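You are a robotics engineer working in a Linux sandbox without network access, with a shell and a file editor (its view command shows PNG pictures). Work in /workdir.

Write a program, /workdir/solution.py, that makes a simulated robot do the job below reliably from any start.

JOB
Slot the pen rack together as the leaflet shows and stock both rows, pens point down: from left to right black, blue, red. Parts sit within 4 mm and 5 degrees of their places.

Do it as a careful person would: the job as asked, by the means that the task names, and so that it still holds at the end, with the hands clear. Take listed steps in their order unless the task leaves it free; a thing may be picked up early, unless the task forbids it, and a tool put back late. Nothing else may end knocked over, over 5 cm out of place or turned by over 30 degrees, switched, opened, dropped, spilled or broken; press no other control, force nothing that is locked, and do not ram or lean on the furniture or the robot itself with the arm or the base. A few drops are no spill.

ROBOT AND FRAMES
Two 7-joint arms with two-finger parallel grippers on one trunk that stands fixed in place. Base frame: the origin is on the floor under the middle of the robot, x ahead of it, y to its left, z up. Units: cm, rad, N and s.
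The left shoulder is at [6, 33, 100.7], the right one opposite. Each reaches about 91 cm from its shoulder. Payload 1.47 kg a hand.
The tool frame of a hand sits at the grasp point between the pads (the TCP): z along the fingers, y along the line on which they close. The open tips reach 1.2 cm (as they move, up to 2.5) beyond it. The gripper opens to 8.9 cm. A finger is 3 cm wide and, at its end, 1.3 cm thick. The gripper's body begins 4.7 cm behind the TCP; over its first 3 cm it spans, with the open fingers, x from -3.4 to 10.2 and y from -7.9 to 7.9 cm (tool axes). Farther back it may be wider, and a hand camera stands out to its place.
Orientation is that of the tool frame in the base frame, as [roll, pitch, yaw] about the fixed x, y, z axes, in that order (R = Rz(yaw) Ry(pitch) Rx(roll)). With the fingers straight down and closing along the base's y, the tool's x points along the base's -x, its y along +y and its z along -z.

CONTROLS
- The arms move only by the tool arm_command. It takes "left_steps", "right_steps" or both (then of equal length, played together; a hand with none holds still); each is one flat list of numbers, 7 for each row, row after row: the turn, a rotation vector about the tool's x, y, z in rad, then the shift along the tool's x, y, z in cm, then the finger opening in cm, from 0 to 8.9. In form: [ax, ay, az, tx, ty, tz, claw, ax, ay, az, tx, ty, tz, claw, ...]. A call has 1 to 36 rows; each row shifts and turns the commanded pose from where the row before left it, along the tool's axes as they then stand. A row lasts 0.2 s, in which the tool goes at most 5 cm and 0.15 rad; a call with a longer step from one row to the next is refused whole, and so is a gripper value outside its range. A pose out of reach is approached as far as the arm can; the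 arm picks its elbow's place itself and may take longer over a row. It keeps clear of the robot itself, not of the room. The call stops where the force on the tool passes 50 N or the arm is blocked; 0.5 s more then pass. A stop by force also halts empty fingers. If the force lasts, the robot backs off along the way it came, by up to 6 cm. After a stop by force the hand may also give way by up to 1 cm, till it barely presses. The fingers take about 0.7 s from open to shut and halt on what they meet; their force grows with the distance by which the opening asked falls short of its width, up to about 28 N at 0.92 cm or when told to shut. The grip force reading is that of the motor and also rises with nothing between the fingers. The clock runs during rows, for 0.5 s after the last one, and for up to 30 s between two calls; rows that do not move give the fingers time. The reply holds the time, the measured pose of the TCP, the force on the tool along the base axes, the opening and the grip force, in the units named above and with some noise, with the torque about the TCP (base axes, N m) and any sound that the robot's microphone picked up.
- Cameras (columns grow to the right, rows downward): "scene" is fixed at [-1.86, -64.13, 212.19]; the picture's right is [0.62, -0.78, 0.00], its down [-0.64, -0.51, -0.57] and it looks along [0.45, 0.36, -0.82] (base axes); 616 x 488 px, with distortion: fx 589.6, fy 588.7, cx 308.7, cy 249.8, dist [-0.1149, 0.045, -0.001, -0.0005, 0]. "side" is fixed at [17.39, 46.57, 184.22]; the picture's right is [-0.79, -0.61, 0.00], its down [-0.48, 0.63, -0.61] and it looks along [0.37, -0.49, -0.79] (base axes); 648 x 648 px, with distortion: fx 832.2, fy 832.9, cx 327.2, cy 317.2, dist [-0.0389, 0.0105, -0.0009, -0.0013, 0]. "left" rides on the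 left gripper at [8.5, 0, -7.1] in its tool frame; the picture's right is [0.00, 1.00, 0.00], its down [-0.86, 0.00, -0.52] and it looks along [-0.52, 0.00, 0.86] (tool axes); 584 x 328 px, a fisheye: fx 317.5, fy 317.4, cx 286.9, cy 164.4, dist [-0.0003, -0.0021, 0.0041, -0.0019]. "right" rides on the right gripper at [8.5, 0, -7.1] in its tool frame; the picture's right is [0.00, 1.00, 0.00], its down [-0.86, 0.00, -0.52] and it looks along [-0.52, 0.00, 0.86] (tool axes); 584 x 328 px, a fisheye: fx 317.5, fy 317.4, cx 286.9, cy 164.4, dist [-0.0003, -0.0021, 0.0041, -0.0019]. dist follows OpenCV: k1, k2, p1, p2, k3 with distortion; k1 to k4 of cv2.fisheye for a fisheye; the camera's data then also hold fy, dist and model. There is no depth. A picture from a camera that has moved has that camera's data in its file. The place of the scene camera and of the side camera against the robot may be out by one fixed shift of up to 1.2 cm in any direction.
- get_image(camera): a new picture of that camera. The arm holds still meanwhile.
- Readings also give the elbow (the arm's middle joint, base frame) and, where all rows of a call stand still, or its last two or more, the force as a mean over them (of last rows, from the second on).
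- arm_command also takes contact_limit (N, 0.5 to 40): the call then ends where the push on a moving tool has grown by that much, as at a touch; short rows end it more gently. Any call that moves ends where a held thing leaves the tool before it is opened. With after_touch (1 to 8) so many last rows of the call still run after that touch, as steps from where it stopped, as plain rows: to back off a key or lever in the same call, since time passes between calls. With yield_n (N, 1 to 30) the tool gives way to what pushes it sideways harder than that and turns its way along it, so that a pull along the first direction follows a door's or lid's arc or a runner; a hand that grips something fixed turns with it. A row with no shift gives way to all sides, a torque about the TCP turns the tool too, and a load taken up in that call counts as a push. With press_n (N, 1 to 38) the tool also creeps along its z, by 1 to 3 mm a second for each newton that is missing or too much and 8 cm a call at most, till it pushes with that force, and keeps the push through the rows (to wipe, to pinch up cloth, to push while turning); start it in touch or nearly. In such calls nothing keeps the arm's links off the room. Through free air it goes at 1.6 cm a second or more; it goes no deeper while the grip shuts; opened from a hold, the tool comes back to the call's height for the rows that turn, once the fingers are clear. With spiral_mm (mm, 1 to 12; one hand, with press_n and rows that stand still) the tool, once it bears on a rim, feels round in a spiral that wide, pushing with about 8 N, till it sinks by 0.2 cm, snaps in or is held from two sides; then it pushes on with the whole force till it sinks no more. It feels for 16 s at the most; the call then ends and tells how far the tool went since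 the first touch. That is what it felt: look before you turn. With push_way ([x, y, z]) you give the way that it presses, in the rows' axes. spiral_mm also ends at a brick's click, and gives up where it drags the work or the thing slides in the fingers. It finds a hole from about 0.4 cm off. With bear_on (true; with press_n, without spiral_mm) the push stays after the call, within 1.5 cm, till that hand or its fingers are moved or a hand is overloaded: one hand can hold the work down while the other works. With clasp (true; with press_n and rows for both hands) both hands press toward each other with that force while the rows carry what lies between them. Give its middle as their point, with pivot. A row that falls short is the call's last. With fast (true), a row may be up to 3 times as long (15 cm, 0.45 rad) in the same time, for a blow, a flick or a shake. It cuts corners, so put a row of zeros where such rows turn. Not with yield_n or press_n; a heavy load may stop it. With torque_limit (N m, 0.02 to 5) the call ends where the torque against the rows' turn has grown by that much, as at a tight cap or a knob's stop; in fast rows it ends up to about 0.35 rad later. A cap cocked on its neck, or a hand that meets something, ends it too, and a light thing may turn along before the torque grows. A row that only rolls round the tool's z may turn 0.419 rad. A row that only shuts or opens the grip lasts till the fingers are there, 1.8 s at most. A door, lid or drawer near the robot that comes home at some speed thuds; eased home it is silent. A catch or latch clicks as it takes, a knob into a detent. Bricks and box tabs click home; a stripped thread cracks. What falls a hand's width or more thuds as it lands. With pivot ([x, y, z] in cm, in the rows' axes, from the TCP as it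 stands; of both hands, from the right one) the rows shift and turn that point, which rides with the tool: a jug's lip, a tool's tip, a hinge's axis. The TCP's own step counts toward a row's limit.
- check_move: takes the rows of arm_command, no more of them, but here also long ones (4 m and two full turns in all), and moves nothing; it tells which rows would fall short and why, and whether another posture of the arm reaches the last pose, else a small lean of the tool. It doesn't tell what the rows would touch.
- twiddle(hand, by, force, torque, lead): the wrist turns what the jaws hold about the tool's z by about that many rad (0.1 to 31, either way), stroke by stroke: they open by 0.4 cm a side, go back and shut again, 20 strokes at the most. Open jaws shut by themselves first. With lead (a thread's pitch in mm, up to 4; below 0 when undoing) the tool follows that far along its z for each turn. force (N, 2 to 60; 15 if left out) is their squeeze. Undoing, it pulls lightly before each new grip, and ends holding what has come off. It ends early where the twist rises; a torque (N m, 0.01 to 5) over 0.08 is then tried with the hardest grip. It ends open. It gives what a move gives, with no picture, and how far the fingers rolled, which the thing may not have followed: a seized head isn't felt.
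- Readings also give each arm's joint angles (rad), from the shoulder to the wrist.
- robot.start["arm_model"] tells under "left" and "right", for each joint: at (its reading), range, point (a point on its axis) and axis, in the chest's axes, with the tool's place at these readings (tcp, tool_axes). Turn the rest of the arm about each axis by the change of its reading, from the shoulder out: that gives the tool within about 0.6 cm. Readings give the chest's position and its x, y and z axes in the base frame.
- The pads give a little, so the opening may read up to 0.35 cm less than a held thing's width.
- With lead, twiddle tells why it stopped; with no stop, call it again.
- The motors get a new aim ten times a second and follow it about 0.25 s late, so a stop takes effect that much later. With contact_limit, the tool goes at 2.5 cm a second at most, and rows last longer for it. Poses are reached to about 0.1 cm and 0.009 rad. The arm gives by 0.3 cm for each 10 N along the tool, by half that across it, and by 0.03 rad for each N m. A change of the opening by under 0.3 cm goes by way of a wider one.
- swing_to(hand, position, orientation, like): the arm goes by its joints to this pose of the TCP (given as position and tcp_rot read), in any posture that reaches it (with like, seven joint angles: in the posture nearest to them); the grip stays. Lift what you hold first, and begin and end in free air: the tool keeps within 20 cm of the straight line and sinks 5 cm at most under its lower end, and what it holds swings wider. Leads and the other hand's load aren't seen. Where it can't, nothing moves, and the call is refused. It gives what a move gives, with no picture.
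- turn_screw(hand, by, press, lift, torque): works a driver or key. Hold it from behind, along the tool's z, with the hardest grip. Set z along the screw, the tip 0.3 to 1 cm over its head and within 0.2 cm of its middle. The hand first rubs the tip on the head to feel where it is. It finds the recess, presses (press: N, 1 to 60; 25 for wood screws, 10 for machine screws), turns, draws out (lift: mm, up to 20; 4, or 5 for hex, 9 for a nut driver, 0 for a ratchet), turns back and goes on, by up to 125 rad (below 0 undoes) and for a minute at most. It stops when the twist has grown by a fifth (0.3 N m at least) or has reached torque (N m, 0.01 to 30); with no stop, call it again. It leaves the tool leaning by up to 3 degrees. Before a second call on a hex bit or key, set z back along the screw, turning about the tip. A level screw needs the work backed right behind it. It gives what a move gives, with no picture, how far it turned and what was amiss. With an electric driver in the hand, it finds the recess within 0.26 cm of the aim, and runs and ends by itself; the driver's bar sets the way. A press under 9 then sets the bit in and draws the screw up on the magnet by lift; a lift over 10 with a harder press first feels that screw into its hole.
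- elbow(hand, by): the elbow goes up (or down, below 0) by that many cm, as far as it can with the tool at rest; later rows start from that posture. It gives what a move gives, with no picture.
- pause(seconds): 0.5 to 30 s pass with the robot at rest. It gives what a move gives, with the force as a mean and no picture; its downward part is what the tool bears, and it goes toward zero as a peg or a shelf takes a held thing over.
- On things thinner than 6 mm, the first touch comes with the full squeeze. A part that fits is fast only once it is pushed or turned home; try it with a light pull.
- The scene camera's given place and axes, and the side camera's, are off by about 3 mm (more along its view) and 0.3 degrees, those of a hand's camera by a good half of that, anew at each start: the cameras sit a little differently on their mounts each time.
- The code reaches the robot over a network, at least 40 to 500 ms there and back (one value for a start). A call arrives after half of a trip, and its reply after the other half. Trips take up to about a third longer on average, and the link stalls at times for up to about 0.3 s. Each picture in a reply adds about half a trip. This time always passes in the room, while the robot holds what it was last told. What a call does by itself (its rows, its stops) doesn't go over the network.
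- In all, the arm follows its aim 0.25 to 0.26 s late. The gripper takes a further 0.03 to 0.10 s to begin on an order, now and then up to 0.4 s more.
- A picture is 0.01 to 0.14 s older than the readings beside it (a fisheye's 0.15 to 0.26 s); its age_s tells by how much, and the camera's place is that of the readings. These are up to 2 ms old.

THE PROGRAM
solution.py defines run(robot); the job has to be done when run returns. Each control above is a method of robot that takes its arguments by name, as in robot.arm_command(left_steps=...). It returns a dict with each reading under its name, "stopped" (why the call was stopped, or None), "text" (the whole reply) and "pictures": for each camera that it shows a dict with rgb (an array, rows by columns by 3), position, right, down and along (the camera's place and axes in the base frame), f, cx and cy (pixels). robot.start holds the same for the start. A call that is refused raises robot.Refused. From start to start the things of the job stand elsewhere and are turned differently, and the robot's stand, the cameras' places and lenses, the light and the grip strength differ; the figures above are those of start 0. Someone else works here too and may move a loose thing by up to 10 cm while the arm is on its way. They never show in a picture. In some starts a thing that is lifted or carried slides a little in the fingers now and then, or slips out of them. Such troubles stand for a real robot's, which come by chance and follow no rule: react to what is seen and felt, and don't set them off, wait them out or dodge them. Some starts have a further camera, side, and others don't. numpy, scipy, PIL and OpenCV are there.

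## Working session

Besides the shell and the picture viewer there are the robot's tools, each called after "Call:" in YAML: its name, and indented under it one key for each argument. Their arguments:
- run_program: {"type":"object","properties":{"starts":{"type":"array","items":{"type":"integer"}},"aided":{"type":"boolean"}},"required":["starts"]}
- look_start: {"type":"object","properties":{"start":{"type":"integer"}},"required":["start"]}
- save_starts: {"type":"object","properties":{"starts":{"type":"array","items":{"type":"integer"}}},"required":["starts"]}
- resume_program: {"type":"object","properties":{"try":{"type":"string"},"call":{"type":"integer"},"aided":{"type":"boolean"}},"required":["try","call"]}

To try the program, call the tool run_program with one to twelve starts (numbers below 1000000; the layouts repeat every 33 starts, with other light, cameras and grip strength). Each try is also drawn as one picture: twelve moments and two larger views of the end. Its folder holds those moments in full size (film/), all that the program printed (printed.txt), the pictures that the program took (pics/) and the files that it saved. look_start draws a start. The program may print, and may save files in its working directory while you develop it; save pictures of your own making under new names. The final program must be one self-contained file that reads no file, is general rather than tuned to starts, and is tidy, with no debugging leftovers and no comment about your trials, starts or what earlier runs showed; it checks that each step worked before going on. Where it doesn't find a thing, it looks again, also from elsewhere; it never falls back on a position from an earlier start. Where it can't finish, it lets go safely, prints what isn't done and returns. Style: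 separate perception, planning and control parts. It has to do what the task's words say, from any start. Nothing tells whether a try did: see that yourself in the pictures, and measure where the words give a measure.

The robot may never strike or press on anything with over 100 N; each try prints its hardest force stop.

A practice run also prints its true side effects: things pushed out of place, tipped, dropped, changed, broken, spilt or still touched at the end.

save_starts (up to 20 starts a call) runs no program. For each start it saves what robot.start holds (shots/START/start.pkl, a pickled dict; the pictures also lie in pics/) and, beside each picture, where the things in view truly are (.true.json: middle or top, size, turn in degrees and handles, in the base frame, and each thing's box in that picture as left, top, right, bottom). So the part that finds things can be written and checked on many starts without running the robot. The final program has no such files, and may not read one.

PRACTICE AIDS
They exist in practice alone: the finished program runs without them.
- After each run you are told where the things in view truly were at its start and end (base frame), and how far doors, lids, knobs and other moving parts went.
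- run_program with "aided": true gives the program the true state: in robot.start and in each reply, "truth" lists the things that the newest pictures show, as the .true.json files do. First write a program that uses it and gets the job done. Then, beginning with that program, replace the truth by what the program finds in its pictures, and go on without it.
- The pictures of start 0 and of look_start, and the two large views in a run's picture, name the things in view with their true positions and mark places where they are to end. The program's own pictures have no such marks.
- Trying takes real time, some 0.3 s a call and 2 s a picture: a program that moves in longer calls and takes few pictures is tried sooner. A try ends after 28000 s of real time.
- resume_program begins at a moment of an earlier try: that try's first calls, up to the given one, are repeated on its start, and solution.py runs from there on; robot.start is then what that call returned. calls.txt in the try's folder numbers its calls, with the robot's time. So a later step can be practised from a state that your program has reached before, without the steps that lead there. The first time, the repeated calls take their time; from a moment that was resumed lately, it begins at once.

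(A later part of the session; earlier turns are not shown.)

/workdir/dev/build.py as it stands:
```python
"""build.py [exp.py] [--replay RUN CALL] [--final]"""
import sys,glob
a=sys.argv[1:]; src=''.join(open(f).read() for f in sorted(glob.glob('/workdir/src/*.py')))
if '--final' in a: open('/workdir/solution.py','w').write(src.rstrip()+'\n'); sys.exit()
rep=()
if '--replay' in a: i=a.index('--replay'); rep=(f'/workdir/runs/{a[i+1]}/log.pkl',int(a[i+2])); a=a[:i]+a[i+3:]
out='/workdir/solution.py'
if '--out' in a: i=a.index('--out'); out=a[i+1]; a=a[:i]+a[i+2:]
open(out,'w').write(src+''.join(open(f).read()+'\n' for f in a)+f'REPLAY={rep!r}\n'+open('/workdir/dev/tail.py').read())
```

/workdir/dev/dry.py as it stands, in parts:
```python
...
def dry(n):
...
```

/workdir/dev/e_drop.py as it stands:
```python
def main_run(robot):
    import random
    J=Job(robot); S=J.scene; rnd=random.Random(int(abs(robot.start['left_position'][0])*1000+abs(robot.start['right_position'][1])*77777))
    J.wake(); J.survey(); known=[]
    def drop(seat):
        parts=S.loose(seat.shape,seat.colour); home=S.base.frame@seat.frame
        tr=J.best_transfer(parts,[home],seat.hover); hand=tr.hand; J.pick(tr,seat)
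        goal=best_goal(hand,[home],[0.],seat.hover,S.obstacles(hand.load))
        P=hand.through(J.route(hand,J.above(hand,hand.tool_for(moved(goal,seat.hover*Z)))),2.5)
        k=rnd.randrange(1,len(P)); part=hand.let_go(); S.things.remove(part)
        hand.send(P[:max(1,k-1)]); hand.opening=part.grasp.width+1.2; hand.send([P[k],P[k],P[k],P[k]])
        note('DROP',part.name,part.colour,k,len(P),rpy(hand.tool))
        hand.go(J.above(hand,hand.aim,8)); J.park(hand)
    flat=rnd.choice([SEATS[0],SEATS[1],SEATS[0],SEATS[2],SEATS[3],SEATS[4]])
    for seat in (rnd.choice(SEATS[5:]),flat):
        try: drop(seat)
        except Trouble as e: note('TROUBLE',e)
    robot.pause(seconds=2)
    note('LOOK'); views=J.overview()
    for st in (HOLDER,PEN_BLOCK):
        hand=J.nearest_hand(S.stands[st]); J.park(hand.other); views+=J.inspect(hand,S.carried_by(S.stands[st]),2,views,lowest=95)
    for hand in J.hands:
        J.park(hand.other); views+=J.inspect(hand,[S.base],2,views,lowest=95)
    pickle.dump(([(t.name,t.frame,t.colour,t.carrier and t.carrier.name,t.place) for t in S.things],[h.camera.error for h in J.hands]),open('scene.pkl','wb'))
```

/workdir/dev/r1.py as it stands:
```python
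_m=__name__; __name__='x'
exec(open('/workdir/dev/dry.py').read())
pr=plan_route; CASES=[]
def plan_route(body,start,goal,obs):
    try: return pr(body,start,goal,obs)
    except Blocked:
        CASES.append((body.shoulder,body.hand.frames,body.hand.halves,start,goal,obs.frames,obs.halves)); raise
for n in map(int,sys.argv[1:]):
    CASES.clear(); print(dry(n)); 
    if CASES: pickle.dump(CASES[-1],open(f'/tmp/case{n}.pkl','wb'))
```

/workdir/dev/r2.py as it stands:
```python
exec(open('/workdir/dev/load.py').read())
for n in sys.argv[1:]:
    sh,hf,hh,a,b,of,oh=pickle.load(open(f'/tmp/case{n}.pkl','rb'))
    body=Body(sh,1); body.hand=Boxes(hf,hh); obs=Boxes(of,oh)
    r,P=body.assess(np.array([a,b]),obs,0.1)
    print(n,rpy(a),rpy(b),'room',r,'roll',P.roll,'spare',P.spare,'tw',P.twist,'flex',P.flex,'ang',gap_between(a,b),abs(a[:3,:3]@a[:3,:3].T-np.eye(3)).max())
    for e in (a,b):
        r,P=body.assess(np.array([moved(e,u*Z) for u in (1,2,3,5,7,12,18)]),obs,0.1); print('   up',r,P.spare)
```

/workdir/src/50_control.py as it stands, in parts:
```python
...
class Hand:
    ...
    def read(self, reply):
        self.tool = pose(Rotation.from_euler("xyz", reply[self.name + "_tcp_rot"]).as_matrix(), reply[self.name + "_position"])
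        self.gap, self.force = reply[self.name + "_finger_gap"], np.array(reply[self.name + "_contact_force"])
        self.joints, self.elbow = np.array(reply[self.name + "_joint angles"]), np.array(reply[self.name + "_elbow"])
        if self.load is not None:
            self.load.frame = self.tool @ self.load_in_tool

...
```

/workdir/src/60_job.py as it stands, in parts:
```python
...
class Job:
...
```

Call:
run_program:
  starts: [1,2,5,8,12,13,17,18,19,23,26,28]
  aided: true

```text
start 1: the program ran to its end; ended at 148 s after 70 calls; force stops 0; side effects: click pen red is still touched; picture: runs/021_start1/film.png
truly, at the start (base frame, cm): side panel middle [57.1, 26.6, 80.8], turned 0.0 degrees; hole plate middle [72.9, -3.1, 75.4], turned -94.0 degrees; side panel middle [61.6, 26.6, 80.8], turned -180.0 degrees; hole plate middle [79.1, -3.5, 75.4], turned -94.0 degrees; header panel middle [66.5, 26.6, 80.8], turned -90.0 degrees; click pen middle [57.8, -13.7, 81.7], turned -115.0 degrees; click pen middle [56.2, -17.5, 81.7], turned -45.0 degrees; click pen middle [54.5, -21.1, 81.7], turned 25.0 degrees; click pen middle [62.2, -15.5, 81.7], turned 95.0 degrees; click pen middle [60.3, -19.4, 81.7], turned 165.0 degrees; click pen middle [58.6, -23.3, 81.7], turned -125.0 degrees; panel holder middle [61.6, 26.6, 75.0], turned -90.0 degrees; pen rack base middle [61.0, 2.0, 76.7], turned -90.0 degrees
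truly, at the end (base frame, cm): side panel middle [57.1, 26.6, 80.8], turned 0.0 degrees; hole plate middle [72.9, -3.1, 75.4], turned -94.0 degrees; side panel middle [61.6, 26.6, 80.8], turned -180.0 degrees; hole plate middle [79.1, -3.5, 75.4], turned -94.0 degrees; header panel middle [66.5, 26.6, 80.8], turned -90.0 degrees; click pen middle [59.9, -8.9, 92.5], turned -79.0 degrees; click pen middle [56.2, -17.5, 81.7], turned -45.0 degrees; click pen middle [54.4, -21.2, 81.7], turned 25.0 degrees; click pen middle [62.2, -15.5, 81.7], turned 95.0 degrees; click pen middle [60.3, -19.4, 81.7], turned 165.0 degrees; click pen middle [58.6, -23.4, 81.7], turned -125.0 degrees; pen block middle [58.2, -18.4, 76.5], turned -115.0 degrees; pen rack base middle [61.0, 2.0, 76.7], turned -90.0 degrees; plate rest middle [76.0, -3.3, 74.6], turned -94.0 degrees; leaflet middle [95.8, -6.4, 87.3], turned -86.0 degrees; panel holder middle [61.6, 26.6, 75.0], turned -90.0 degrees
    try: drop(seat)
         ~~~~^^^^^^
  File "solution.py", line 1863, in drop
    hand.send(P[:max(1,k-1)]); hand.opening=part.grasp.width+1.2; hand.send([P[k],P[k],P[k],P[k]])
                                            ^^^^^^^^^^^^^^^^
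AttributeError: 'NoneType' object has no attribute 'width'

start 2: the program ran to its end; ended at 129 s after 69 calls; force stops 0; side effects: click pen blue is still touched; picture: runs/021_start2/film.png
truly, at the start (base frame, cm): side panel middle [65.6, 23.8, 80.8], turned -2.0 degrees; hole plate middle [74.5, -0.9, 75.4], turned -96.0 degrees; side panel middle [70.1, 23.6, 80.8], turned 178.0 degrees; hole plate middle [80.6, -1.5, 75.4], turned -96.0 degrees; header panel middle [74.9, 23.4, 80.8], turned -92.0 degrees; click pen middle [58.0, -19.0, 81.7], turned -118.0 degrees; click pen middle [56.2, -22.7, 81.7], turned -48.0 degrees; click pen middle [54.2, -26.3, 81.7], turned 22.0 degrees; click pen middle [62.3, -21.1, 81.7], turned 92.0 degrees; click pen middle [60.2, -24.9, 81.7], turned 162.0 degrees; click pen middle [58.3, -28.7, 81.7], turned -128.0 degrees; panel holder middle [70.1, 23.6, 75.0], turned -92.0 degrees; pen rack base middle [61.0, 2.0, 76.7], turned -90.0 degrees
truly, at the end (base frame, cm): side panel middle [65.6, 23.8, 80.8], turned -2.0 degrees; hole plate middle [74.5, -0.9, 75.4], turned -96.0 degrees; side panel middle [70.1, 23.6, 80.8], turned 178.0 degrees; hole plate middle [80.6, -1.5, 75.4], turned -96.0 degrees; header panel middle [74.9, 23.4, 80.8], turned -92.0 degrees; click pen middle [58.0, -19.1, 81.7], turned -118.0 degrees; click pen middle [56.2, -22.7, 81.7], turned -48.0 degrees; click pen middle [50.2, -26.8, 93.8], turned 22.0 degrees; click pen middle [62.3, -21.1, 81.7], turned 92.0 degrees; click pen middle [60.2, -24.9, 81.7], turned 162.0 degrees; click pen middle [58.3, -28.7, 81.7], turned -128.0 degrees; pen block middle [58.2, -23.8, 76.5], turned -118.0 degrees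; arm sleeve pack middle [33.0, 70.0, 98.1], turned -6.0 degrees; pen rack base middle [61.0, 2.0, 76.7], turned -90.0 degrees; arm sleeve pack middle [17.0, 70.0, 98.1], turned -1.0 degrees; plate rest middle [77.6, -1.2, 74.6], turned -96.0 degrees
    try: drop(seat)
         ~~~~^^^^^^
  File "solution.py", line 1863, in drop
    hand.send(P[:max(1,k-1)]); hand.opening=part.grasp.width+1.2; hand.send([P[k],P[k],P[k],P[k]])
                                            ^^^^^^^^^^^^^^^^
AttributeError: 'NoneType' object has no attribute 'width'

start 5: the program ran to its end; ended at 148 s after 71 calls; force stops 0; side effects: click pen blue is still touched; picture: runs/021_start5/film.png
truly, at the start (base frame, cm): side panel middle [61.4, 35.1, 80.8], turned 8.0 degrees; hole plate middle [82.8, 17.7, 75.4], turned -76.0 degrees; side panel middle [65.9, 35.7, 80.8], turned -172.0 degrees; hole plate middle [88.8, 19.3, 75.4], turned -76.0 degrees; header panel middle [70.7, 36.4, 80.8], turned -82.0 degrees; click pen middle [61.1, -1.8, 81.7], turned -98.0 degrees; click pen middle [60.7, -5.9, 81.7], turned -28.0 degrees; click pen middle [60.0, -9.9, 81.7], turned 42.0 degrees; click pen middle [65.8, -2.3, 81.7], turned 112.0 degrees; click pen middle [65.2, -6.6, 81.7], turned -178.0 degrees; click pen middle [64.7, -10.8, 81.7], turned -108.0 degrees; arm sleeve pack middle [22.0, 80.0, 98.1], turned -1.0 degrees; arm sleeve pack middle [38.0, 80.0, 98.1], turned -6.0 degrees; arm sleeve pack middle [6.0, 80.0, 98.1], turned 4.0 degrees; date bag middle [36.0, 80.6, 65.4], turned 3.0 degrees
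truly, at the end (base frame, cm): side panel middle [61.4, 35.1, 80.8], turned 8.0 degrees; hole plate middle [82.8, 17.7, 75.4], turned -76.0 degrees; side panel middle [65.9, 35.7, 80.8], turned -172.0 degrees; hole plate middle [88.8, 19.3, 75.4], turned -76.0 degrees; header panel middle [70.7, 36.4, 80.8], turned -82.0 degrees; click pen middle [61.1, -1.8, 81.7], turned -98.0 degrees; click pen middle [60.7, -5.9, 81.7], turned -28.0 degrees; click pen middle [58.0, 4.6, 92.1], turned 48.0 degrees; click pen middle [65.8, -2.3, 81.7], turned 112.0 degrees; click pen middle [65.2, -6.6, 81.7], turned -178.0 degrees; click pen middle [64.7, -10.8, 81.7], turned -108.0 degrees; pen block middle [62.9, -6.2, 76.5], turned -98.0 degrees; pen rack base middle [66.0, 12.0, 76.7], turned -90.0 degrees; plate rest middle [85.8, 18.5, 74.6], turned -76.0 degrees; panel holder middle [65.9, 35.7, 75.0], turned -82.0 degrees; arm sleeve pack middle [38.0, 80.0, 98.1], turned -6.0 degrees
    try: drop(seat)
         ~~~~^^^^^^
  File "solution.py", line 1863, in drop
    hand.send(P[:max(1,k-1)]); hand.opening=part.grasp.width+1.2; hand.send([P[k],P[k],P[k],P[k]])
                                            ^^^^^^^^^^^^^^^^
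AttributeError: 'NoneType' object has no attribute 'width'

start 8: the program ran to its end; ended at 143 s after 69 calls; force stops 0; side effects: click pen blue is still touched; picture: runs/021_start8/film.png
truly, at the start (base frame, cm): side panel middle [67.4, 24.8, 80.8], turned -7.0 degrees; hole plate middle [76.4, -5.9, 75.4], turned -87.0 degrees; side panel middle [71.8, 24.2, 80.8], turned 173.0 degrees; hole plate middle [82.6, -5.5, 75.4], turned -87.0 degrees; header panel middle [76.7, 23.6, 80.8], turned -97.0 degrees; click pen middle [65.2, -18.4, 81.7], turned -94.0 degrees; click pen middle [65.1, -22.5, 81.7], turned -24.0 degrees; click pen middle [64.7, -26.5, 81.7], turned 46.0 degrees; click pen middle [70.0, -18.5, 81.7], turned 116.0 degrees; click pen middle [69.6, -22.8, 81.7], turned -174.0 degrees; click pen middle [69.4, -27.1, 81.7], turned -104.0 degrees; arm sleeve pack middle [33.0, 70.0, 98.1], turned -6.0 degrees; arm sleeve pack middle [17.0, 70.0, 98.1], turned -1.0 degrees; date bag middle [31.0, 70.6, 65.4], turned 3.0 degrees
truly, at the end (base frame, cm): side panel middle [67.4, 24.8, 80.8], turned -7.0 degrees; hole plate middle [76.4, -5.9, 75.4], turned -87.0 degrees; side panel middle [71.8, 24.2, 80.8], turned 173.0 degrees; hole plate middle [82.6, -5.5, 75.4], turned -87.0 degrees; header panel middle [76.7, 23.6, 80.8], turned -97.0 degrees; click pen middle [65.3, -18.5, 81.7], turned -94.0 degrees; click pen middle [65.1, -22.6, 81.7], turned -24.0 degrees; click pen middle [60.9, -27.1, 93.8], turned 43.0 degrees; click pen middle [70.0, -18.6, 81.7], turned 116.0 degrees; click pen middle [69.7, -22.9, 81.7], turned -174.0 degrees; click pen middle [69.5, -27.2, 81.7], turned -104.0 degrees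; pen block middle [67.4, -22.7, 76.5], turned -94.0 degrees; arm sleeve pack middle [33.0, 70.0, 98.1], turned -6.0 degrees; pen rack base middle [61.0, 2.0, 76.7], turned -90.0 degrees; plate rest middle [79.5, -5.7, 74.6], turned -87.0 degrees; arm sleeve pack middle [17.0, 70.0, 98.1], turned -1.0 degrees
    try: drop(seat)
         ~~~~^^^^^^
  File "solution.py", line 1863, in drop
    hand.send(P[:max(1,k-1)]); hand.opening=part.grasp.width+1.2; hand.send([P[k],P[k],P[k],P[k]])
                                            ^^^^^^^^^^^^^^^^
AttributeError: 'NoneType' object has no attribute 'width'

start 12: the program ran to its end; ended at 138 s after 67 calls; force stops 0; side effects: click pen black is still touched; picture: runs/021_start12/film.png
truly, at the start (base frame, cm): side panel middle [57.7, 28.8, 80.8], turned 27.0 degrees; hole plate middle [72.6, 7.3, 75.4], turned -89.0 degrees; side panel middle [61.7, 30.8, 80.8], turned -153.0 degrees; hole plate middle [78.8, 7.5, 75.4], turned -89.0 degrees; header panel middle [66.0, 33.0, 80.8], turned -63.0 degrees; click pen middle [59.8, -15.6, 81.7], turned -64.0 degrees; click pen middle [61.7, -19.2, 81.7], turned 6.0 degrees; click pen middle [63.5, -22.9, 81.7], turned 76.0 degrees; click pen middle [63.9, -13.3, 81.7], turned 146.0 degrees; click pen middle [65.8, -17.2, 81.7], turned -144.0 degrees; click pen middle [67.8, -21.0, 81.7], turned -74.0 degrees; panel holder middle [61.7, 30.8, 75.0], turned -63.0 degrees; pen rack base middle [61.0, 7.0, 76.7], turned -90.0 degrees
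truly, at the end (base frame, cm): side panel middle [57.7, 28.8, 80.8], turned 27.0 degrees; hole plate middle [72.6, 7.3, 75.4], turned -89.0 degrees; side panel middle [61.7, 30.8, 80.8], turned -153.0 degrees; hole plate middle [78.8, 7.5, 75.4], turned -89.0 degrees; header panel middle [66.0, 33.0, 80.8], turned -63.0 degrees; click pen middle [59.8, -15.5, 81.7], turned -64.0 degrees; click pen middle [61.7, -19.2, 81.7], turned 6.0 degrees; click pen middle [63.5, -22.8, 81.7], turned 76.0 degrees; click pen middle [63.9, -13.2, 81.7], turned 146.0 degrees; click pen middle [65.8, -17.2, 81.7], turned -144.0 degrees; click pen middle [69.0, -21.4, 100.0], turned -95.0 degrees; pen block middle [63.7, -18.1, 76.5], turned -64.0 degrees; arm sleeve pack middle [33.0, 75.0, 98.1], turned -6.0 degrees; pen rack base middle [61.0, 7.0, 76.7], turned -90.0 degrees; plate rest middle [75.7, 7.4, 74.6], turned -89.0 degrees; panel holder middle [61.7, 30.8, 75.0], turned -63.0 degrees
    try: drop(seat)
         ~~~~^^^^^^
  File "solution.py", line 1863, in drop
    hand.send(P[:max(1,k-1)]); hand.opening=part.grasp.width+1.2; hand.send([P[k],P[k],P[k],P[k]])
                                            ^^^^^^^^^^^^^^^^
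AttributeError: 'NoneType' object has no attribute 'width'

start 13: the program ran to its end; ended at 135 s after 70 calls; force stops 0; side effects: click pen red is still touched; picture: runs/021_start13/film.png
truly, at the start (base frame, cm): side panel middle [56.5, 24.1, 80.8], turned -14.0 degrees; hole plate middle [76.0, -7.0, 75.4], turned -88.0 degrees; side panel middle [60.9, 23.0, 80.8], turned 166.0 degrees; hole plate middle [82.2, -6.7, 75.4], turned -88.0 degrees; header panel middle [65.6, 21.8, 80.8], turned -104.0 degrees; click pen middle [60.6, -17.1, 81.7], turned -88.0 degrees; click pen middle [60.8, -21.2, 81.7], turned -18.0 degrees; click pen middle [60.9, -25.3, 81.7], turned 52.0 degrees; click pen middle [65.3, -16.7, 81.7], turned 122.0 degrees; click pen middle [65.4, -21.1, 81.7], turned -168.0 degrees; click pen middle [65.6, -25.4, 81.7], turned -98.0 degrees; arm sleeve pack middle [33.0, 65.0, 97.6]; arm sleeve pack middle [17.0, 65.0, 98.1], turned -1.0 degrees; date bag middle [31.0, 65.6, 65.4], turned 3.0 degrees; pen block middle [63.1, -21.1, 76.5], turned -88.0 degrees; pen rack base middle [61.0, -3.0, 76.7], turned -90.0 degrees
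truly, at the end (base frame, cm): side panel middle [56.5, 24.1, 80.8], turned -14.0 degrees; hole plate middle [76.0, -7.0, 75.4], turned -88.0 degrees; side panel middle [60.9, 23.0, 80.8], turned 166.0 degrees; hole plate middle [82.2, -6.7, 75.4], turned -88.0 degrees; header panel middle [65.6, 21.8, 80.8], turned -104.0 degrees; click pen middle [61.5, -13.2, 92.3], turned -89.0 degrees; click pen middle [60.8, -21.2, 81.7], turned -18.0 degrees; click pen middle [60.9, -25.3, 81.7], turned 52.0 degrees; click pen middle [65.3, -16.7, 81.7], turned 122.0 degrees; click pen middle [65.4, -21.1, 81.7], turned -168.0 degrees; click pen middle [65.6, -25.4, 81.7], turned -98.0 degrees; pen block middle [63.1, -21.1, 76.5], turned -88.0 degrees; pen rack base middle [61.0, -3.0, 76.7], turned -90.0 degrees; plate rest middle [79.1, -6.9, 74.6], turned -88.0 degrees; leaflet middle [96.5, -8.2, 87.3], turned -90.0 degrees; panel holder middle [60.9, 23.0, 75.0], turned -104.0 degrees
    try: drop(seat)
         ~~~~^^^^^^
  File "solution.py", line 1863, in drop
    hand.send(P[:max(1,k-1)]); hand.opening=part.grasp.width+1.2; hand.send([P[k],P[k],P[k],P[k]])
                                            ^^^^^^^^^^^^^^^^
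AttributeError: 'NoneType' object has no attribute 'width'

start 17: the program ran to its end; ended at 153 s after 69 calls; force stops 0; side effects: click pen red is still touched; picture: runs/021_start17/film.png
truly, at the start (base frame, cm): side panel middle [52.4, 39.1, 80.8], turned 4.0 degrees; hole plate middle [73.4, 14.3, 75.4], turned -84.0 degrees; side panel middle [56.9, 39.4, 80.8], turned -176.0 degrees; hole plate middle [79.6, 14.9, 75.4], turned -84.0 degrees; header panel middle [61.8, 39.7, 80.8], turned -86.0 degrees; click pen middle [54.1, -7.1, 81.7], turned -71.0 degrees; click pen middle [55.5, -11.0, 81.7], turned -1.0 degrees; click pen middle [56.7, -14.9, 81.7], turned 69.0 degrees; click pen middle [58.5, -5.4, 81.7], turned 139.0 degrees; click pen middle [59.8, -9.5, 81.7], turned -151.0 degrees; click pen middle [61.3, -13.6, 81.7], turned -81.0 degrees; panel holder middle [56.9, 39.4, 75.0], turned -86.0 degrees; pen rack base middle [61.0, 12.0, 76.7], turned -90.0 degrees
truly, at the end (base frame, cm): side panel middle [52.4, 39.1, 80.8], turned 4.0 degrees; hole plate middle [73.4, 14.3, 75.4], turned -84.0 degrees; side panel middle [56.9, 39.4, 80.8], turned -176.0 degrees; hole plate middle [79.6, 14.9, 75.4], turned -84.0 degrees; header panel middle [61.8, 39.7, 80.8], turned -86.0 degrees; click pen middle [54.6, -4.8, 90.9], turned -47.0 degrees; click pen middle [55.5, -10.9, 81.7], turned -2.0 degrees; click pen middle [56.7, -14.8, 81.7], turned 68.0 degrees; click pen middle [58.5, -5.3, 81.7], turned 138.0 degrees; click pen middle [59.8, -9.5, 81.7], turned -152.0 degrees; click pen middle [61.2, -13.6, 81.7], turned -82.0 degrees; pen block middle [57.6, -10.2, 76.5], turned -72.0 degrees; pen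 rack base middle [61.0, 12.0, 76.7], turned -90.0 degrees; plate rest middle [76.5, 14.6, 74.6], turned -84.0 degrees; leaflet middle [97.4, -1.4, 87.3], turned -82.0 degrees
    try: drop(seat)
         ~~~~^^^^^^
  File "solution.py", line 1863, in drop
    hand.send(P[:max(1,k-1)]); hand.opening=part.grasp.width+1.2; hand.send([P[k],P[k],P[k],P[k]])
                                            ^^^^^^^^^^^^^^^^
AttributeError: 'NoneType' object has no attribute 'width'

start 18: the program ran to its end; ended at 135 s after 68 calls; force stops 0; side effects: click pen blue is still touched; picture: runs/021_start18/film.png
truly, at the start (base frame, cm): side panel middle [62.9, 25.8, 80.8], turned 25.0 degrees; hole plate middle [76.4, -3.3, 75.4], turned -83.0 degrees; side panel middle [67.0, 27.7, 80.8], turned -155.0 degrees; hole plate middle [82.5, -2.5, 75.4], turned -83.0 degrees; header panel middle [71.4, 29.8, 80.8], turned -65.0 degrees; click pen middle [61.1, -11.7, 81.7], turned -89.0 degrees; click pen middle [61.3, -15.8, 81.7], turned -19.0 degrees; click pen middle [61.4, -19.8, 81.7], turned 51.0 degrees; click pen middle [65.8, -11.3, 81.7], turned 121.0 degrees; click pen middle [65.9, -15.6, 81.7], turned -169.0 degrees; click pen middle [66.1, -19.9, 81.7], turned -99.0 degrees; arm sleeve pack middle [33.0, 70.0, 98.1], turned -6.0 degrees; arm sleeve pack middle [17.0, 70.0, 98.1], turned -1.0 degrees; date bag middle [31.0, 70.6, 65.4], turned 3.0 degrees
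truly, at the end (base frame, cm): side panel middle [62.9, 25.8, 80.8], turned 25.0 degrees; hole plate middle [76.4, -3.3, 75.4], turned -83.0 degrees; side panel middle [67.0, 27.7, 80.8], turned -155.0 degrees; hole plate middle [82.5, -2.5, 75.4], turned -83.0 degrees; header panel middle [71.4, 29.8, 80.8], turned -65.0 degrees; click pen middle [61.1, -11.7, 81.7], turned -89.0 degrees; click pen middle [61.3, -15.8, 81.7], turned -19.0 degrees; click pen middle [58.3, -2.7, 95.2], turned 37.0 degrees; click pen middle [65.9, -11.3, 81.7], turned 121.0 degrees; click pen middle [65.9, -15.6, 81.7], turned -169.0 degrees; click pen middle [66.1, -19.9, 81.7], turned -99.0 degrees; pen rack base middle [61.0, 2.0, 76.7], turned -90.0 degrees; pen block middle [63.6, -15.7, 76.5], turned -89.0 degrees; arm sleeve pack middle [33.0, 70.0, 98.1], turned -6.0 degrees; plate rest middle [79.4, -2.9, 74.6], turned -83.0 degrees; arm sleeve pack middle [17.0, 70.0, 98.1], turned -1.0 degrees
    try: drop(seat)
         ~~~~^^^^^^
  File "solution.py", line 1863, in drop
    hand.send(P[:max(1,k-1)]); hand.opening=part.grasp.width+1.2; hand.send([P[k],P[k],P[k],P[k]])
                                            ^^^^^^^^^^^^^^^^
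AttributeError: 'NoneType' object has no attribute 'width'

start 19: the program ran to its end; ended at 139 s after 68 calls; force stops 0; side effects: click pen black is still touched; picture: runs/021_start19/film.png
truly, at the start (base frame, cm): side panel middle [62.5, 17.9, 80.8], turned 5.0 degrees; hole plate middle [74.7, -2.6, 75.4], turned -100.0 degrees; side panel middle [67.0, 18.3, 80.8], turned -175.0 degrees; hole plate middle [80.8, -3.7, 75.4], turned -100.0 degrees; header panel middle [71.9, 18.8, 80.8], turned -85.0 degrees; click pen middle [63.0, -19.1, 81.7], turned -81.0 degrees; click pen middle [63.7, -23.2, 81.7], turned -11.0 degrees; click pen middle [64.3, -27.2, 81.7], turned 59.0 degrees; click pen middle [67.6, -18.2, 81.7], turned 129.0 degrees; click pen middle [68.2, -22.5, 81.7], turned -161.0 degrees; click pen middle [69.0, -26.7, 81.7], turned -91.0 degrees; arm sleeve pack middle [33.0, 65.0, 98.1], turned -6.0 degrees; arm sleeve pack middle [17.0, 65.0, 98.1], turned -1.0 degrees; date bag middle [31.0, 65.6, 65.4], turned 3.0 degrees
truly, at the end (base frame, cm): side panel middle [62.5, 17.9, 80.8], turned 5.0 degrees; hole plate middle [74.7, -2.6, 75.4], turned -100.0 degrees; side panel middle [67.0, 18.3, 80.8], turned -175.0 degrees; hole plate middle [80.8, -3.7, 75.4], turned -100.0 degrees; header panel middle [71.9, 18.8, 80.8], turned -85.0 degrees; click pen middle [63.0, -19.1, 81.7], turned -81.0 degrees; click pen middle [63.8, -23.2, 81.7], turned -11.0 degrees; click pen middle [64.4, -27.2, 81.7], turned 59.0 degrees; click pen middle [67.6, -18.1, 81.7], turned 129.0 degrees; click pen middle [68.3, -22.4, 81.7], turned -161.0 degrees; click pen middle [64.0, -14.7, 100.4], turned -158.0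 degrees; arm sleeve pack middle [33.0, 65.0, 98.1], turned -6.0 degrees; pen block middle [66.0, -22.8, 76.5], turned -81.0 degrees; pen rack base middle [61.0, -3.0, 76.7], turned -90.0 degrees; plate rest middle [77.8, -3.2, 74.6], turned -100.0 degrees; arm sleeve pack middle [17.0, 65.0, 98.1], turned -1.0 degrees
    try: drop(seat)
         ~~~~^^^^^^
  File "solution.py", line 1863, in drop
    hand.send(P[:max(1,k-1)]); hand.opening=part.grasp.width+1.2; hand.send([P[k],P[k],P[k],P[k]])
                                            ^^^^^^^^^^^^^^^^
AttributeError: 'NoneType' object has no attribute 'width'

start 23: the program ran to its end; ended at 154 s after 67 calls; force stops 0; side effects: click pen red is still touched; picture: runs/021_start23/film.png
truly, at the start (base frame, cm): side panel middle [59.6, 18.9, 80.8], turned -9.0 degrees; hole plate middle [75.9, -11.5, 75.4], turned -92.0 degrees; side panel middle [64.0, 18.2, 80.8], turned 171.0 degrees; hole plate middle [82.1, -11.7, 75.4], turned -92.0 degrees; header panel middle [68.8, 17.4, 80.8], turned -99.0 degrees; click pen middle [62.7, -24.4, 81.7], turned -117.0 degrees; click pen middle [60.9, -28.1, 81.7], turned -47.0 degrees; click pen middle [59.0, -31.7, 81.7], turned 23.0 degrees; click pen middle [67.0, -26.3, 81.7], turned 93.0 degrees; click pen middle [65.0, -30.2, 81.7], turned 163.0 degrees; click pen middle [63.1, -34.0, 81.7], turned -127.0 degrees; arm sleeve pack middle [33.0, 65.0, 98.1], turned -6.0 degrees; arm sleeve pack middle [17.0, 65.0, 98.1], turned -1.0 degrees
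truly, at the end (base frame, cm): side panel middle [59.6, 18.9, 80.8], turned -9.0 degrees; hole plate middle [75.9, -11.5, 75.4], turned -92.0 degrees; side panel middle [64.0, 18.2, 80.8], turned 171.0 degrees; hole plate middle [82.1, -11.7, 75.4], turned -92.0 degrees; header panel middle [68.8, 17.4, 80.8], turned -99.0 degrees; click pen middle [62.8, -22.6, 91.2], turned -110.0 degrees; click pen middle [60.9, -28.1, 81.7], turned -47.0 degrees; click pen middle [59.0, -31.7, 81.7], turned 23.0 degrees; click pen middle [67.0, -26.3, 81.7], turned 93.0 degrees; click pen middle [65.0, -30.2, 81.7], turned 163.0 degrees; click pen middle [63.1, -34.1, 81.7], turned -127.0 degrees; pen block middle [62.9, -29.1, 76.5], turned -117.0 degrees; pen rack base middle [61.0, -3.0, 76.7], turned -90.0 degrees; arm sleeve pack middle [33.0, 65.0, 98.1], turned -6.0 degrees; plate rest middle [79.0, -11.6, 74.6], turned -92.0 degrees; leaflet middle [99.7, -24.2, 87.3], turned -94.0 degrees
    try: drop(seat)
         ~~~~^^^^^^
  File "solution.py", line 1863, in drop
    hand.send(P[:max(1,k-1)]); hand.opening=part.grasp.width+1.2; hand.send([P[k],P[k],P[k],P[k]])
                                            ^^^^^^^^^^^^^^^^
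AttributeError: 'NoneType' object has no attribute 'width'

start 26: the program ran to its end; ended at 143 s after 70 calls; force stops 0; side effects: click pen red is still touched; picture: runs/021_start26/film.png
truly, at the start (base frame, cm): side panel middle [68.0, 15.5, 80.8], turned 23.0 degrees; hole plate middle [74.0, -9.4, 75.4], turned -90.0 degrees; side panel middle [72.2, 17.3, 80.8], turned -157.0 degrees; hole plate middle [80.2, -9.4, 75.4], turned -90.0 degrees; header panel middle [76.7, 19.1, 80.8], turned -67.0 degrees; click pen middle [53.4, -25.0, 81.7], turned -67.0 degrees; click pen middle [55.1, -28.7, 81.7], turned 3.0 degrees; click pen middle [56.7, -32.5, 81.7], turned 73.0 degrees; click pen middle [57.7, -23.0, 81.7], turned 143.0 degrees; click pen middle [59.3, -27.0, 81.7], turned -147.0 degrees; click pen middle [61.1, -30.9, 81.7], turned -77.0 degrees; arm sleeve pack middle [33.0, 60.0, 98.1], turned -6.0 degrees; arm sleeve pack middle [17.0, 60.0, 98.1], turned -1.0 degrees; pen block middle [57.2, -27.8, 76.5], turned -67.0 degrees; pen rack base middle [61.0, -8.0, 76.7], turned -90.0 degrees; plate rest middle [77.1, -9.4, 74.6], turned -90.0 degrees
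truly, at the end (base frame, cm): side panel middle [68.0, 15.5, 80.8], turned 23.0 degrees; hole plate middle [74.0, -9.4, 75.4], turned -90.0 degrees; side panel middle [72.2, 17.3, 80.8], turned -157.0 degrees; hole plate middle [80.2, -9.4, 75.4], turned -90.0 degrees; header panel middle [76.7, 19.1, 80.8], turned -67.0 degrees; click pen middle [61.2, -13.1, 94.6], turned -73.0 degrees; click pen middle [55.2, -28.7, 81.7], turned 2.0 degrees; click pen middle [56.7, -32.5, 81.7], turned 72.0 degrees; click pen middle [57.8, -22.9, 81.7], turned 142.0 degrees; click pen middle [59.4, -27.0, 81.7], turned -148.0 degrees; click pen middle [61.1, -30.9, 81.7], turned -78.0 degrees; pen rack base middle [61.0, -8.0, 76.7], turned -90.0 degrees; pen block middle [57.3, -27.8, 76.5], turned -68.0 degrees; plate rest middle [77.1, -9.4, 74.6], turned -90.0 degrees; panel holder middle [72.2, 17.3, 75.0], turned -67.0 degrees; leaflet middle [97.6, -22.6, 87.3], turned -99.0 degrees
    try: drop(seat)
         ~~~~^^^^^^
  File "solution.py", line 1863, in drop
    hand.send(P[:max(1,k-1)]); hand.opening=part.grasp.width+1.2; hand.send([P[k],P[k],P[k],P[k]])
                                            ^^^^^^^^^^^^^^^^
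AttributeError: 'NoneType' object has no attribute 'width'

start 28: the program ran to its end; ended at 149 s after 67 calls; force stops 0; side effects: click pen blue is still touched; picture: runs/021_start28/film.png
truly, at the start (base frame, cm): side panel middle [58.5, 37.1, 80.8], turned -25.0 degrees; hole plate middle [73.6, 8.9, 75.4], turned -100.0 degrees; side panel middle [62.6, 35.2, 80.8], turned 155.0 degrees; hole plate middle [79.8, 7.9, 75.4], turned -100.0 degrees; header panel middle [67.0, 33.2, 80.8], turned -115.0 degrees; click pen middle [54.0, -8.6, 81.7], turned -65.0 degrees; click pen middle [55.8, -12.3, 81.7], turned 5.0 degrees; click pen middle [57.5, -15.9, 81.7], turned 75.0 degrees; click pen middle [58.2, -6.3, 81.7], turned 145.0 degrees; click pen middle [60.0, -10.3, 81.7], turned -145.0 degrees; click pen middle [61.9, -14.1, 81.7], turned -75.0 degrees; panel holder middle [62.6, 35.2, 75.0], turned -115.0 degrees; pen rack base middle [61.0, 12.0, 76.7], turned -90.0 degrees
truly, at the end (base frame, cm): side panel middle [58.5, 37.1, 80.8], turned -25.0 degrees; hole plate middle [73.6, 8.9, 75.4], turned -100.0 degrees; side panel middle [62.6, 35.2, 80.8], turned 155.0 degrees; hole plate middle [79.8, 7.9, 75.4], turned -100.0 degrees; header panel middle [67.0, 33.2, 80.8], turned -115.0 degrees; click pen middle [54.0, -8.6, 81.7], turned -65.0 degrees; click pen middle [55.9, -12.2, 81.7], turned 5.0 degrees; click pen middle [57.4, -1.0, 98.8], turned 62.0 degrees; click pen middle [58.2, -6.3, 81.7], turned 145.0 degrees; click pen middle [60.0, -10.3, 81.7], turned -145.0 degrees; click pen middle [61.9, -14.1, 81.7], turned -75.0 degrees; pen block middle [57.9, -11.2, 76.5], turned -65.0 degrees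; pen rack base middle [61.0, 12.0, 76.7], turned -90.0 degrees; plate rest middle [76.7, 8.4, 74.6], turned -100.0 degrees; panel holder middle [62.6, 35.2, 75.0], turned -115.0 degrees; leaflet middle [97.1, -2.5, 87.3], turned -97.0 degrees
    try: drop(seat)
         ~~~~^^^^^^
  File "solution.py", line 1863, in drop
    hand.send(P[:max(1,k-1)]); hand.opening=part.grasp.width+1.2; hand.send([P[k],P[k],P[k],P[k]])
                                            ^^^^^^^^^^^^^^^^
AttributeError: 'NoneType' object has no attribute 'width'
```

```bash
cd /workdir && sed -i 's/k=rnd.randrange(1,len(P)); part=hand.let_go()/k=rnd.randrange(1,len(P)); w=hand.load.grasp.width; part=hand.let_go()/; s/part.grasp.width+1.2/w+1.2/' dev/e_drop.py && cat > /tmp/t2.py <<'EOF'
_m=__name__; __name__='x'
exec(open('/workdir/dev/dry.py').read())
exec(open('/workdir/dev/e_drop.py').read().replace("J=Job(robot); S=J.scene","J=robot.J; S=J.scene"))
def work(self): R=self.hands[0].robot; R.J=self; main_run(R)
Job.work=work
os=__import__('os'); os.chdir('/tmp'); print(dry(2))
EOF
OMP_NUM_THREADS=1 python3 /tmp/t2.py; tail -n +16 /tmp/dry_all.txt | cut -c1-200
```

```text
 2 AssertionError() main_run drop send call arm_command sim 71 cpu 8 pics 10 calls 24 pe:l1.6
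15 ok sim 665 cpu 60 pics 159 calls 255 si:l1.2 si:l0.3 ho:r1.4 ho:r1.0 he:l1.5 pe:r1.2 pe:r0.8 pe:l0.8 pe:r1.3 pe:r1.1 pe:r1.2
16 ok sim 707 cpu 67 pics 164 calls 272 ho:l1.2 [ 69.  32. -80.] si:l0.6 si:l0.3 ho:l1.2 ho:r1.2 he:l0.6 pe:r1.2 pe:r0.7 pe:l0.9 pe:r1.1 pe:r1.1 pe:r1.3
17 ok sim 635 cpu 72 pics 159 calls 254 si:l1.2 si:l0.3 ho:l1.3 ho:l0.8 he:l1.7 pe:r1.3 pe:r0.8 pe:r0.8 pe:r1.4 pe:l1.2 pe:l1.2
18 ok sim 651 cpu 62 pics 159 calls 256 si:l0.9 si:l0.3 ho:r0.9 ho:r0.9 he:l1.5 pe:r1.3 pe:r0.8 pe:l0.7 pe:r0.9 pe:r1.2 pe:r1.2
19 ok sim 661 cpu 62 pics 159 calls 258 si:l1.0 si:l0.3 ho:r1.4 ho:r1.4 he:l1.4 pe:r1.2 pe:r0.7 pe:l0.9 pe:r1.2 pe:r1.2 pe:r1.2
20 ok sim 640 cpu 59 pics 159 calls 255 si:l1.0 si:l0.3 ho:l1.3 ho:l1.0 he:l1.7 pe:r0.9 pe:l0.9 pe:l1.0 pe:r1.2 pe:r1.2 pe:r1.3
21 ok sim 693 cpu 57 pics 164 calls 271 ho:r0.6 [ 64. -36.  60.] si:l0.8 si:l0.1 ho:r1.1 ho:r0.8 he:r0.8 pe:r1.0 pe:r0.8 pe:l0.8 pe:r1.2 pe:r1.2 pe:r1.3
22 ok sim 720 cpu 77 pics 169 calls 285 ho:l1.0 [65. 52. 80.] ho:l1.2 [ 85.  42. -20.] si:l0.9 si:l0.3 ho:l1.1 ho:l1.1 he:l1.3 pe:r1.2 pe:r0.8 pe:r0.8 pe:r1.4 pe:l1.2 pe:l1.3
```

```bash
cd /workdir && sed -i 's/hand.send(P\[:max(1,k-1)\])/hand.send(P[:k])/' dev/e_drop.py && export OMP_NUM_THREADS=1 && python3 /tmp/t2.py; python3 dev/r1.py 0 | cut -c1-200; python3 dev/r2.py 0
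```

```text
 2 ok sim 150 cpu 13 pics 25 calls 55 pe:l1.6 si:l1.2
 0 TypeError('plan_route() takes 4 positional arguments but 6 were given') build fill travel route sim 64 cpu 6 pics 11 calls 22 si:l0.4
0 [  67.22   16.06   88.5  -180.    -25.   -108.  ] [ 67.2  -14.61  87.6  180.   -25.     0.  ] room [ 2.1  -1.41] roll [-1.93  0.9 ] spare [6.43 2.06] tw [-0.45  0.36] flex [1.25 0.93] ang [ 30.68 108.  ] 3.3306690738754696e-16
   up [2.54 3.41 3.52 3.86 4.   4.   4.  ] [6.25 6.05 5.83 5.36 4.82 3.22 0.87]
   up [-1.42 -1.44 -1.46 -1.5  -0.89  -inf  -inf] [ 1.95  1.82  1.67  1.34  0.94 -0.29 -2.27]
```

```bash
cd /workdir && python3 dev/build.py dev/e_drop.py && sed -i 's/def plan_route(body,start,goal,obs):/def plan_route(body,start,goal,obs,*a):/; s/return pr(body,start,goal,obs)/return pr(body,start,goal,obs,*a)/' dev/r1.py && export OMP_NUM_THREADS=1 && python3 dev/r1.py 0 | cut -c1-200; python3 dev/r2.py 0
```

```text
Trouble: there is no free way for the arm. Looking again.
 0 ok sim 191 cpu 11 pics 43 calls 72 si:l0.4 si:l-0.1 ho:r0.7 TROUBLE fill travel route plan_route plan_route
0 [ 62.08 -14.32  88.   180.   -22.5    0.  ] [ 62.08 -14.32  85.   180.   -22.5    0.  ] room [-0.86  1.2 ] roll [-0.6  -0.65] spare [20.94 21.27] tw [-0.31 -0.36] flex [0.43 0.36] ang [3. 0.] 6.661338147750939e-16
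   up [-1.28 -1.71 -2.14 -2.87 -2.95 -1.54  3.43] [20.78 20.59 20.38 19.89 19.32 17.53 14.8 ]
   up [ 1.02  0.02 -0.86 -1.71 -1.93 -1.62  0.85] [21.18 21.07 20.94 20.59 20.15 18.66 16.24]
```

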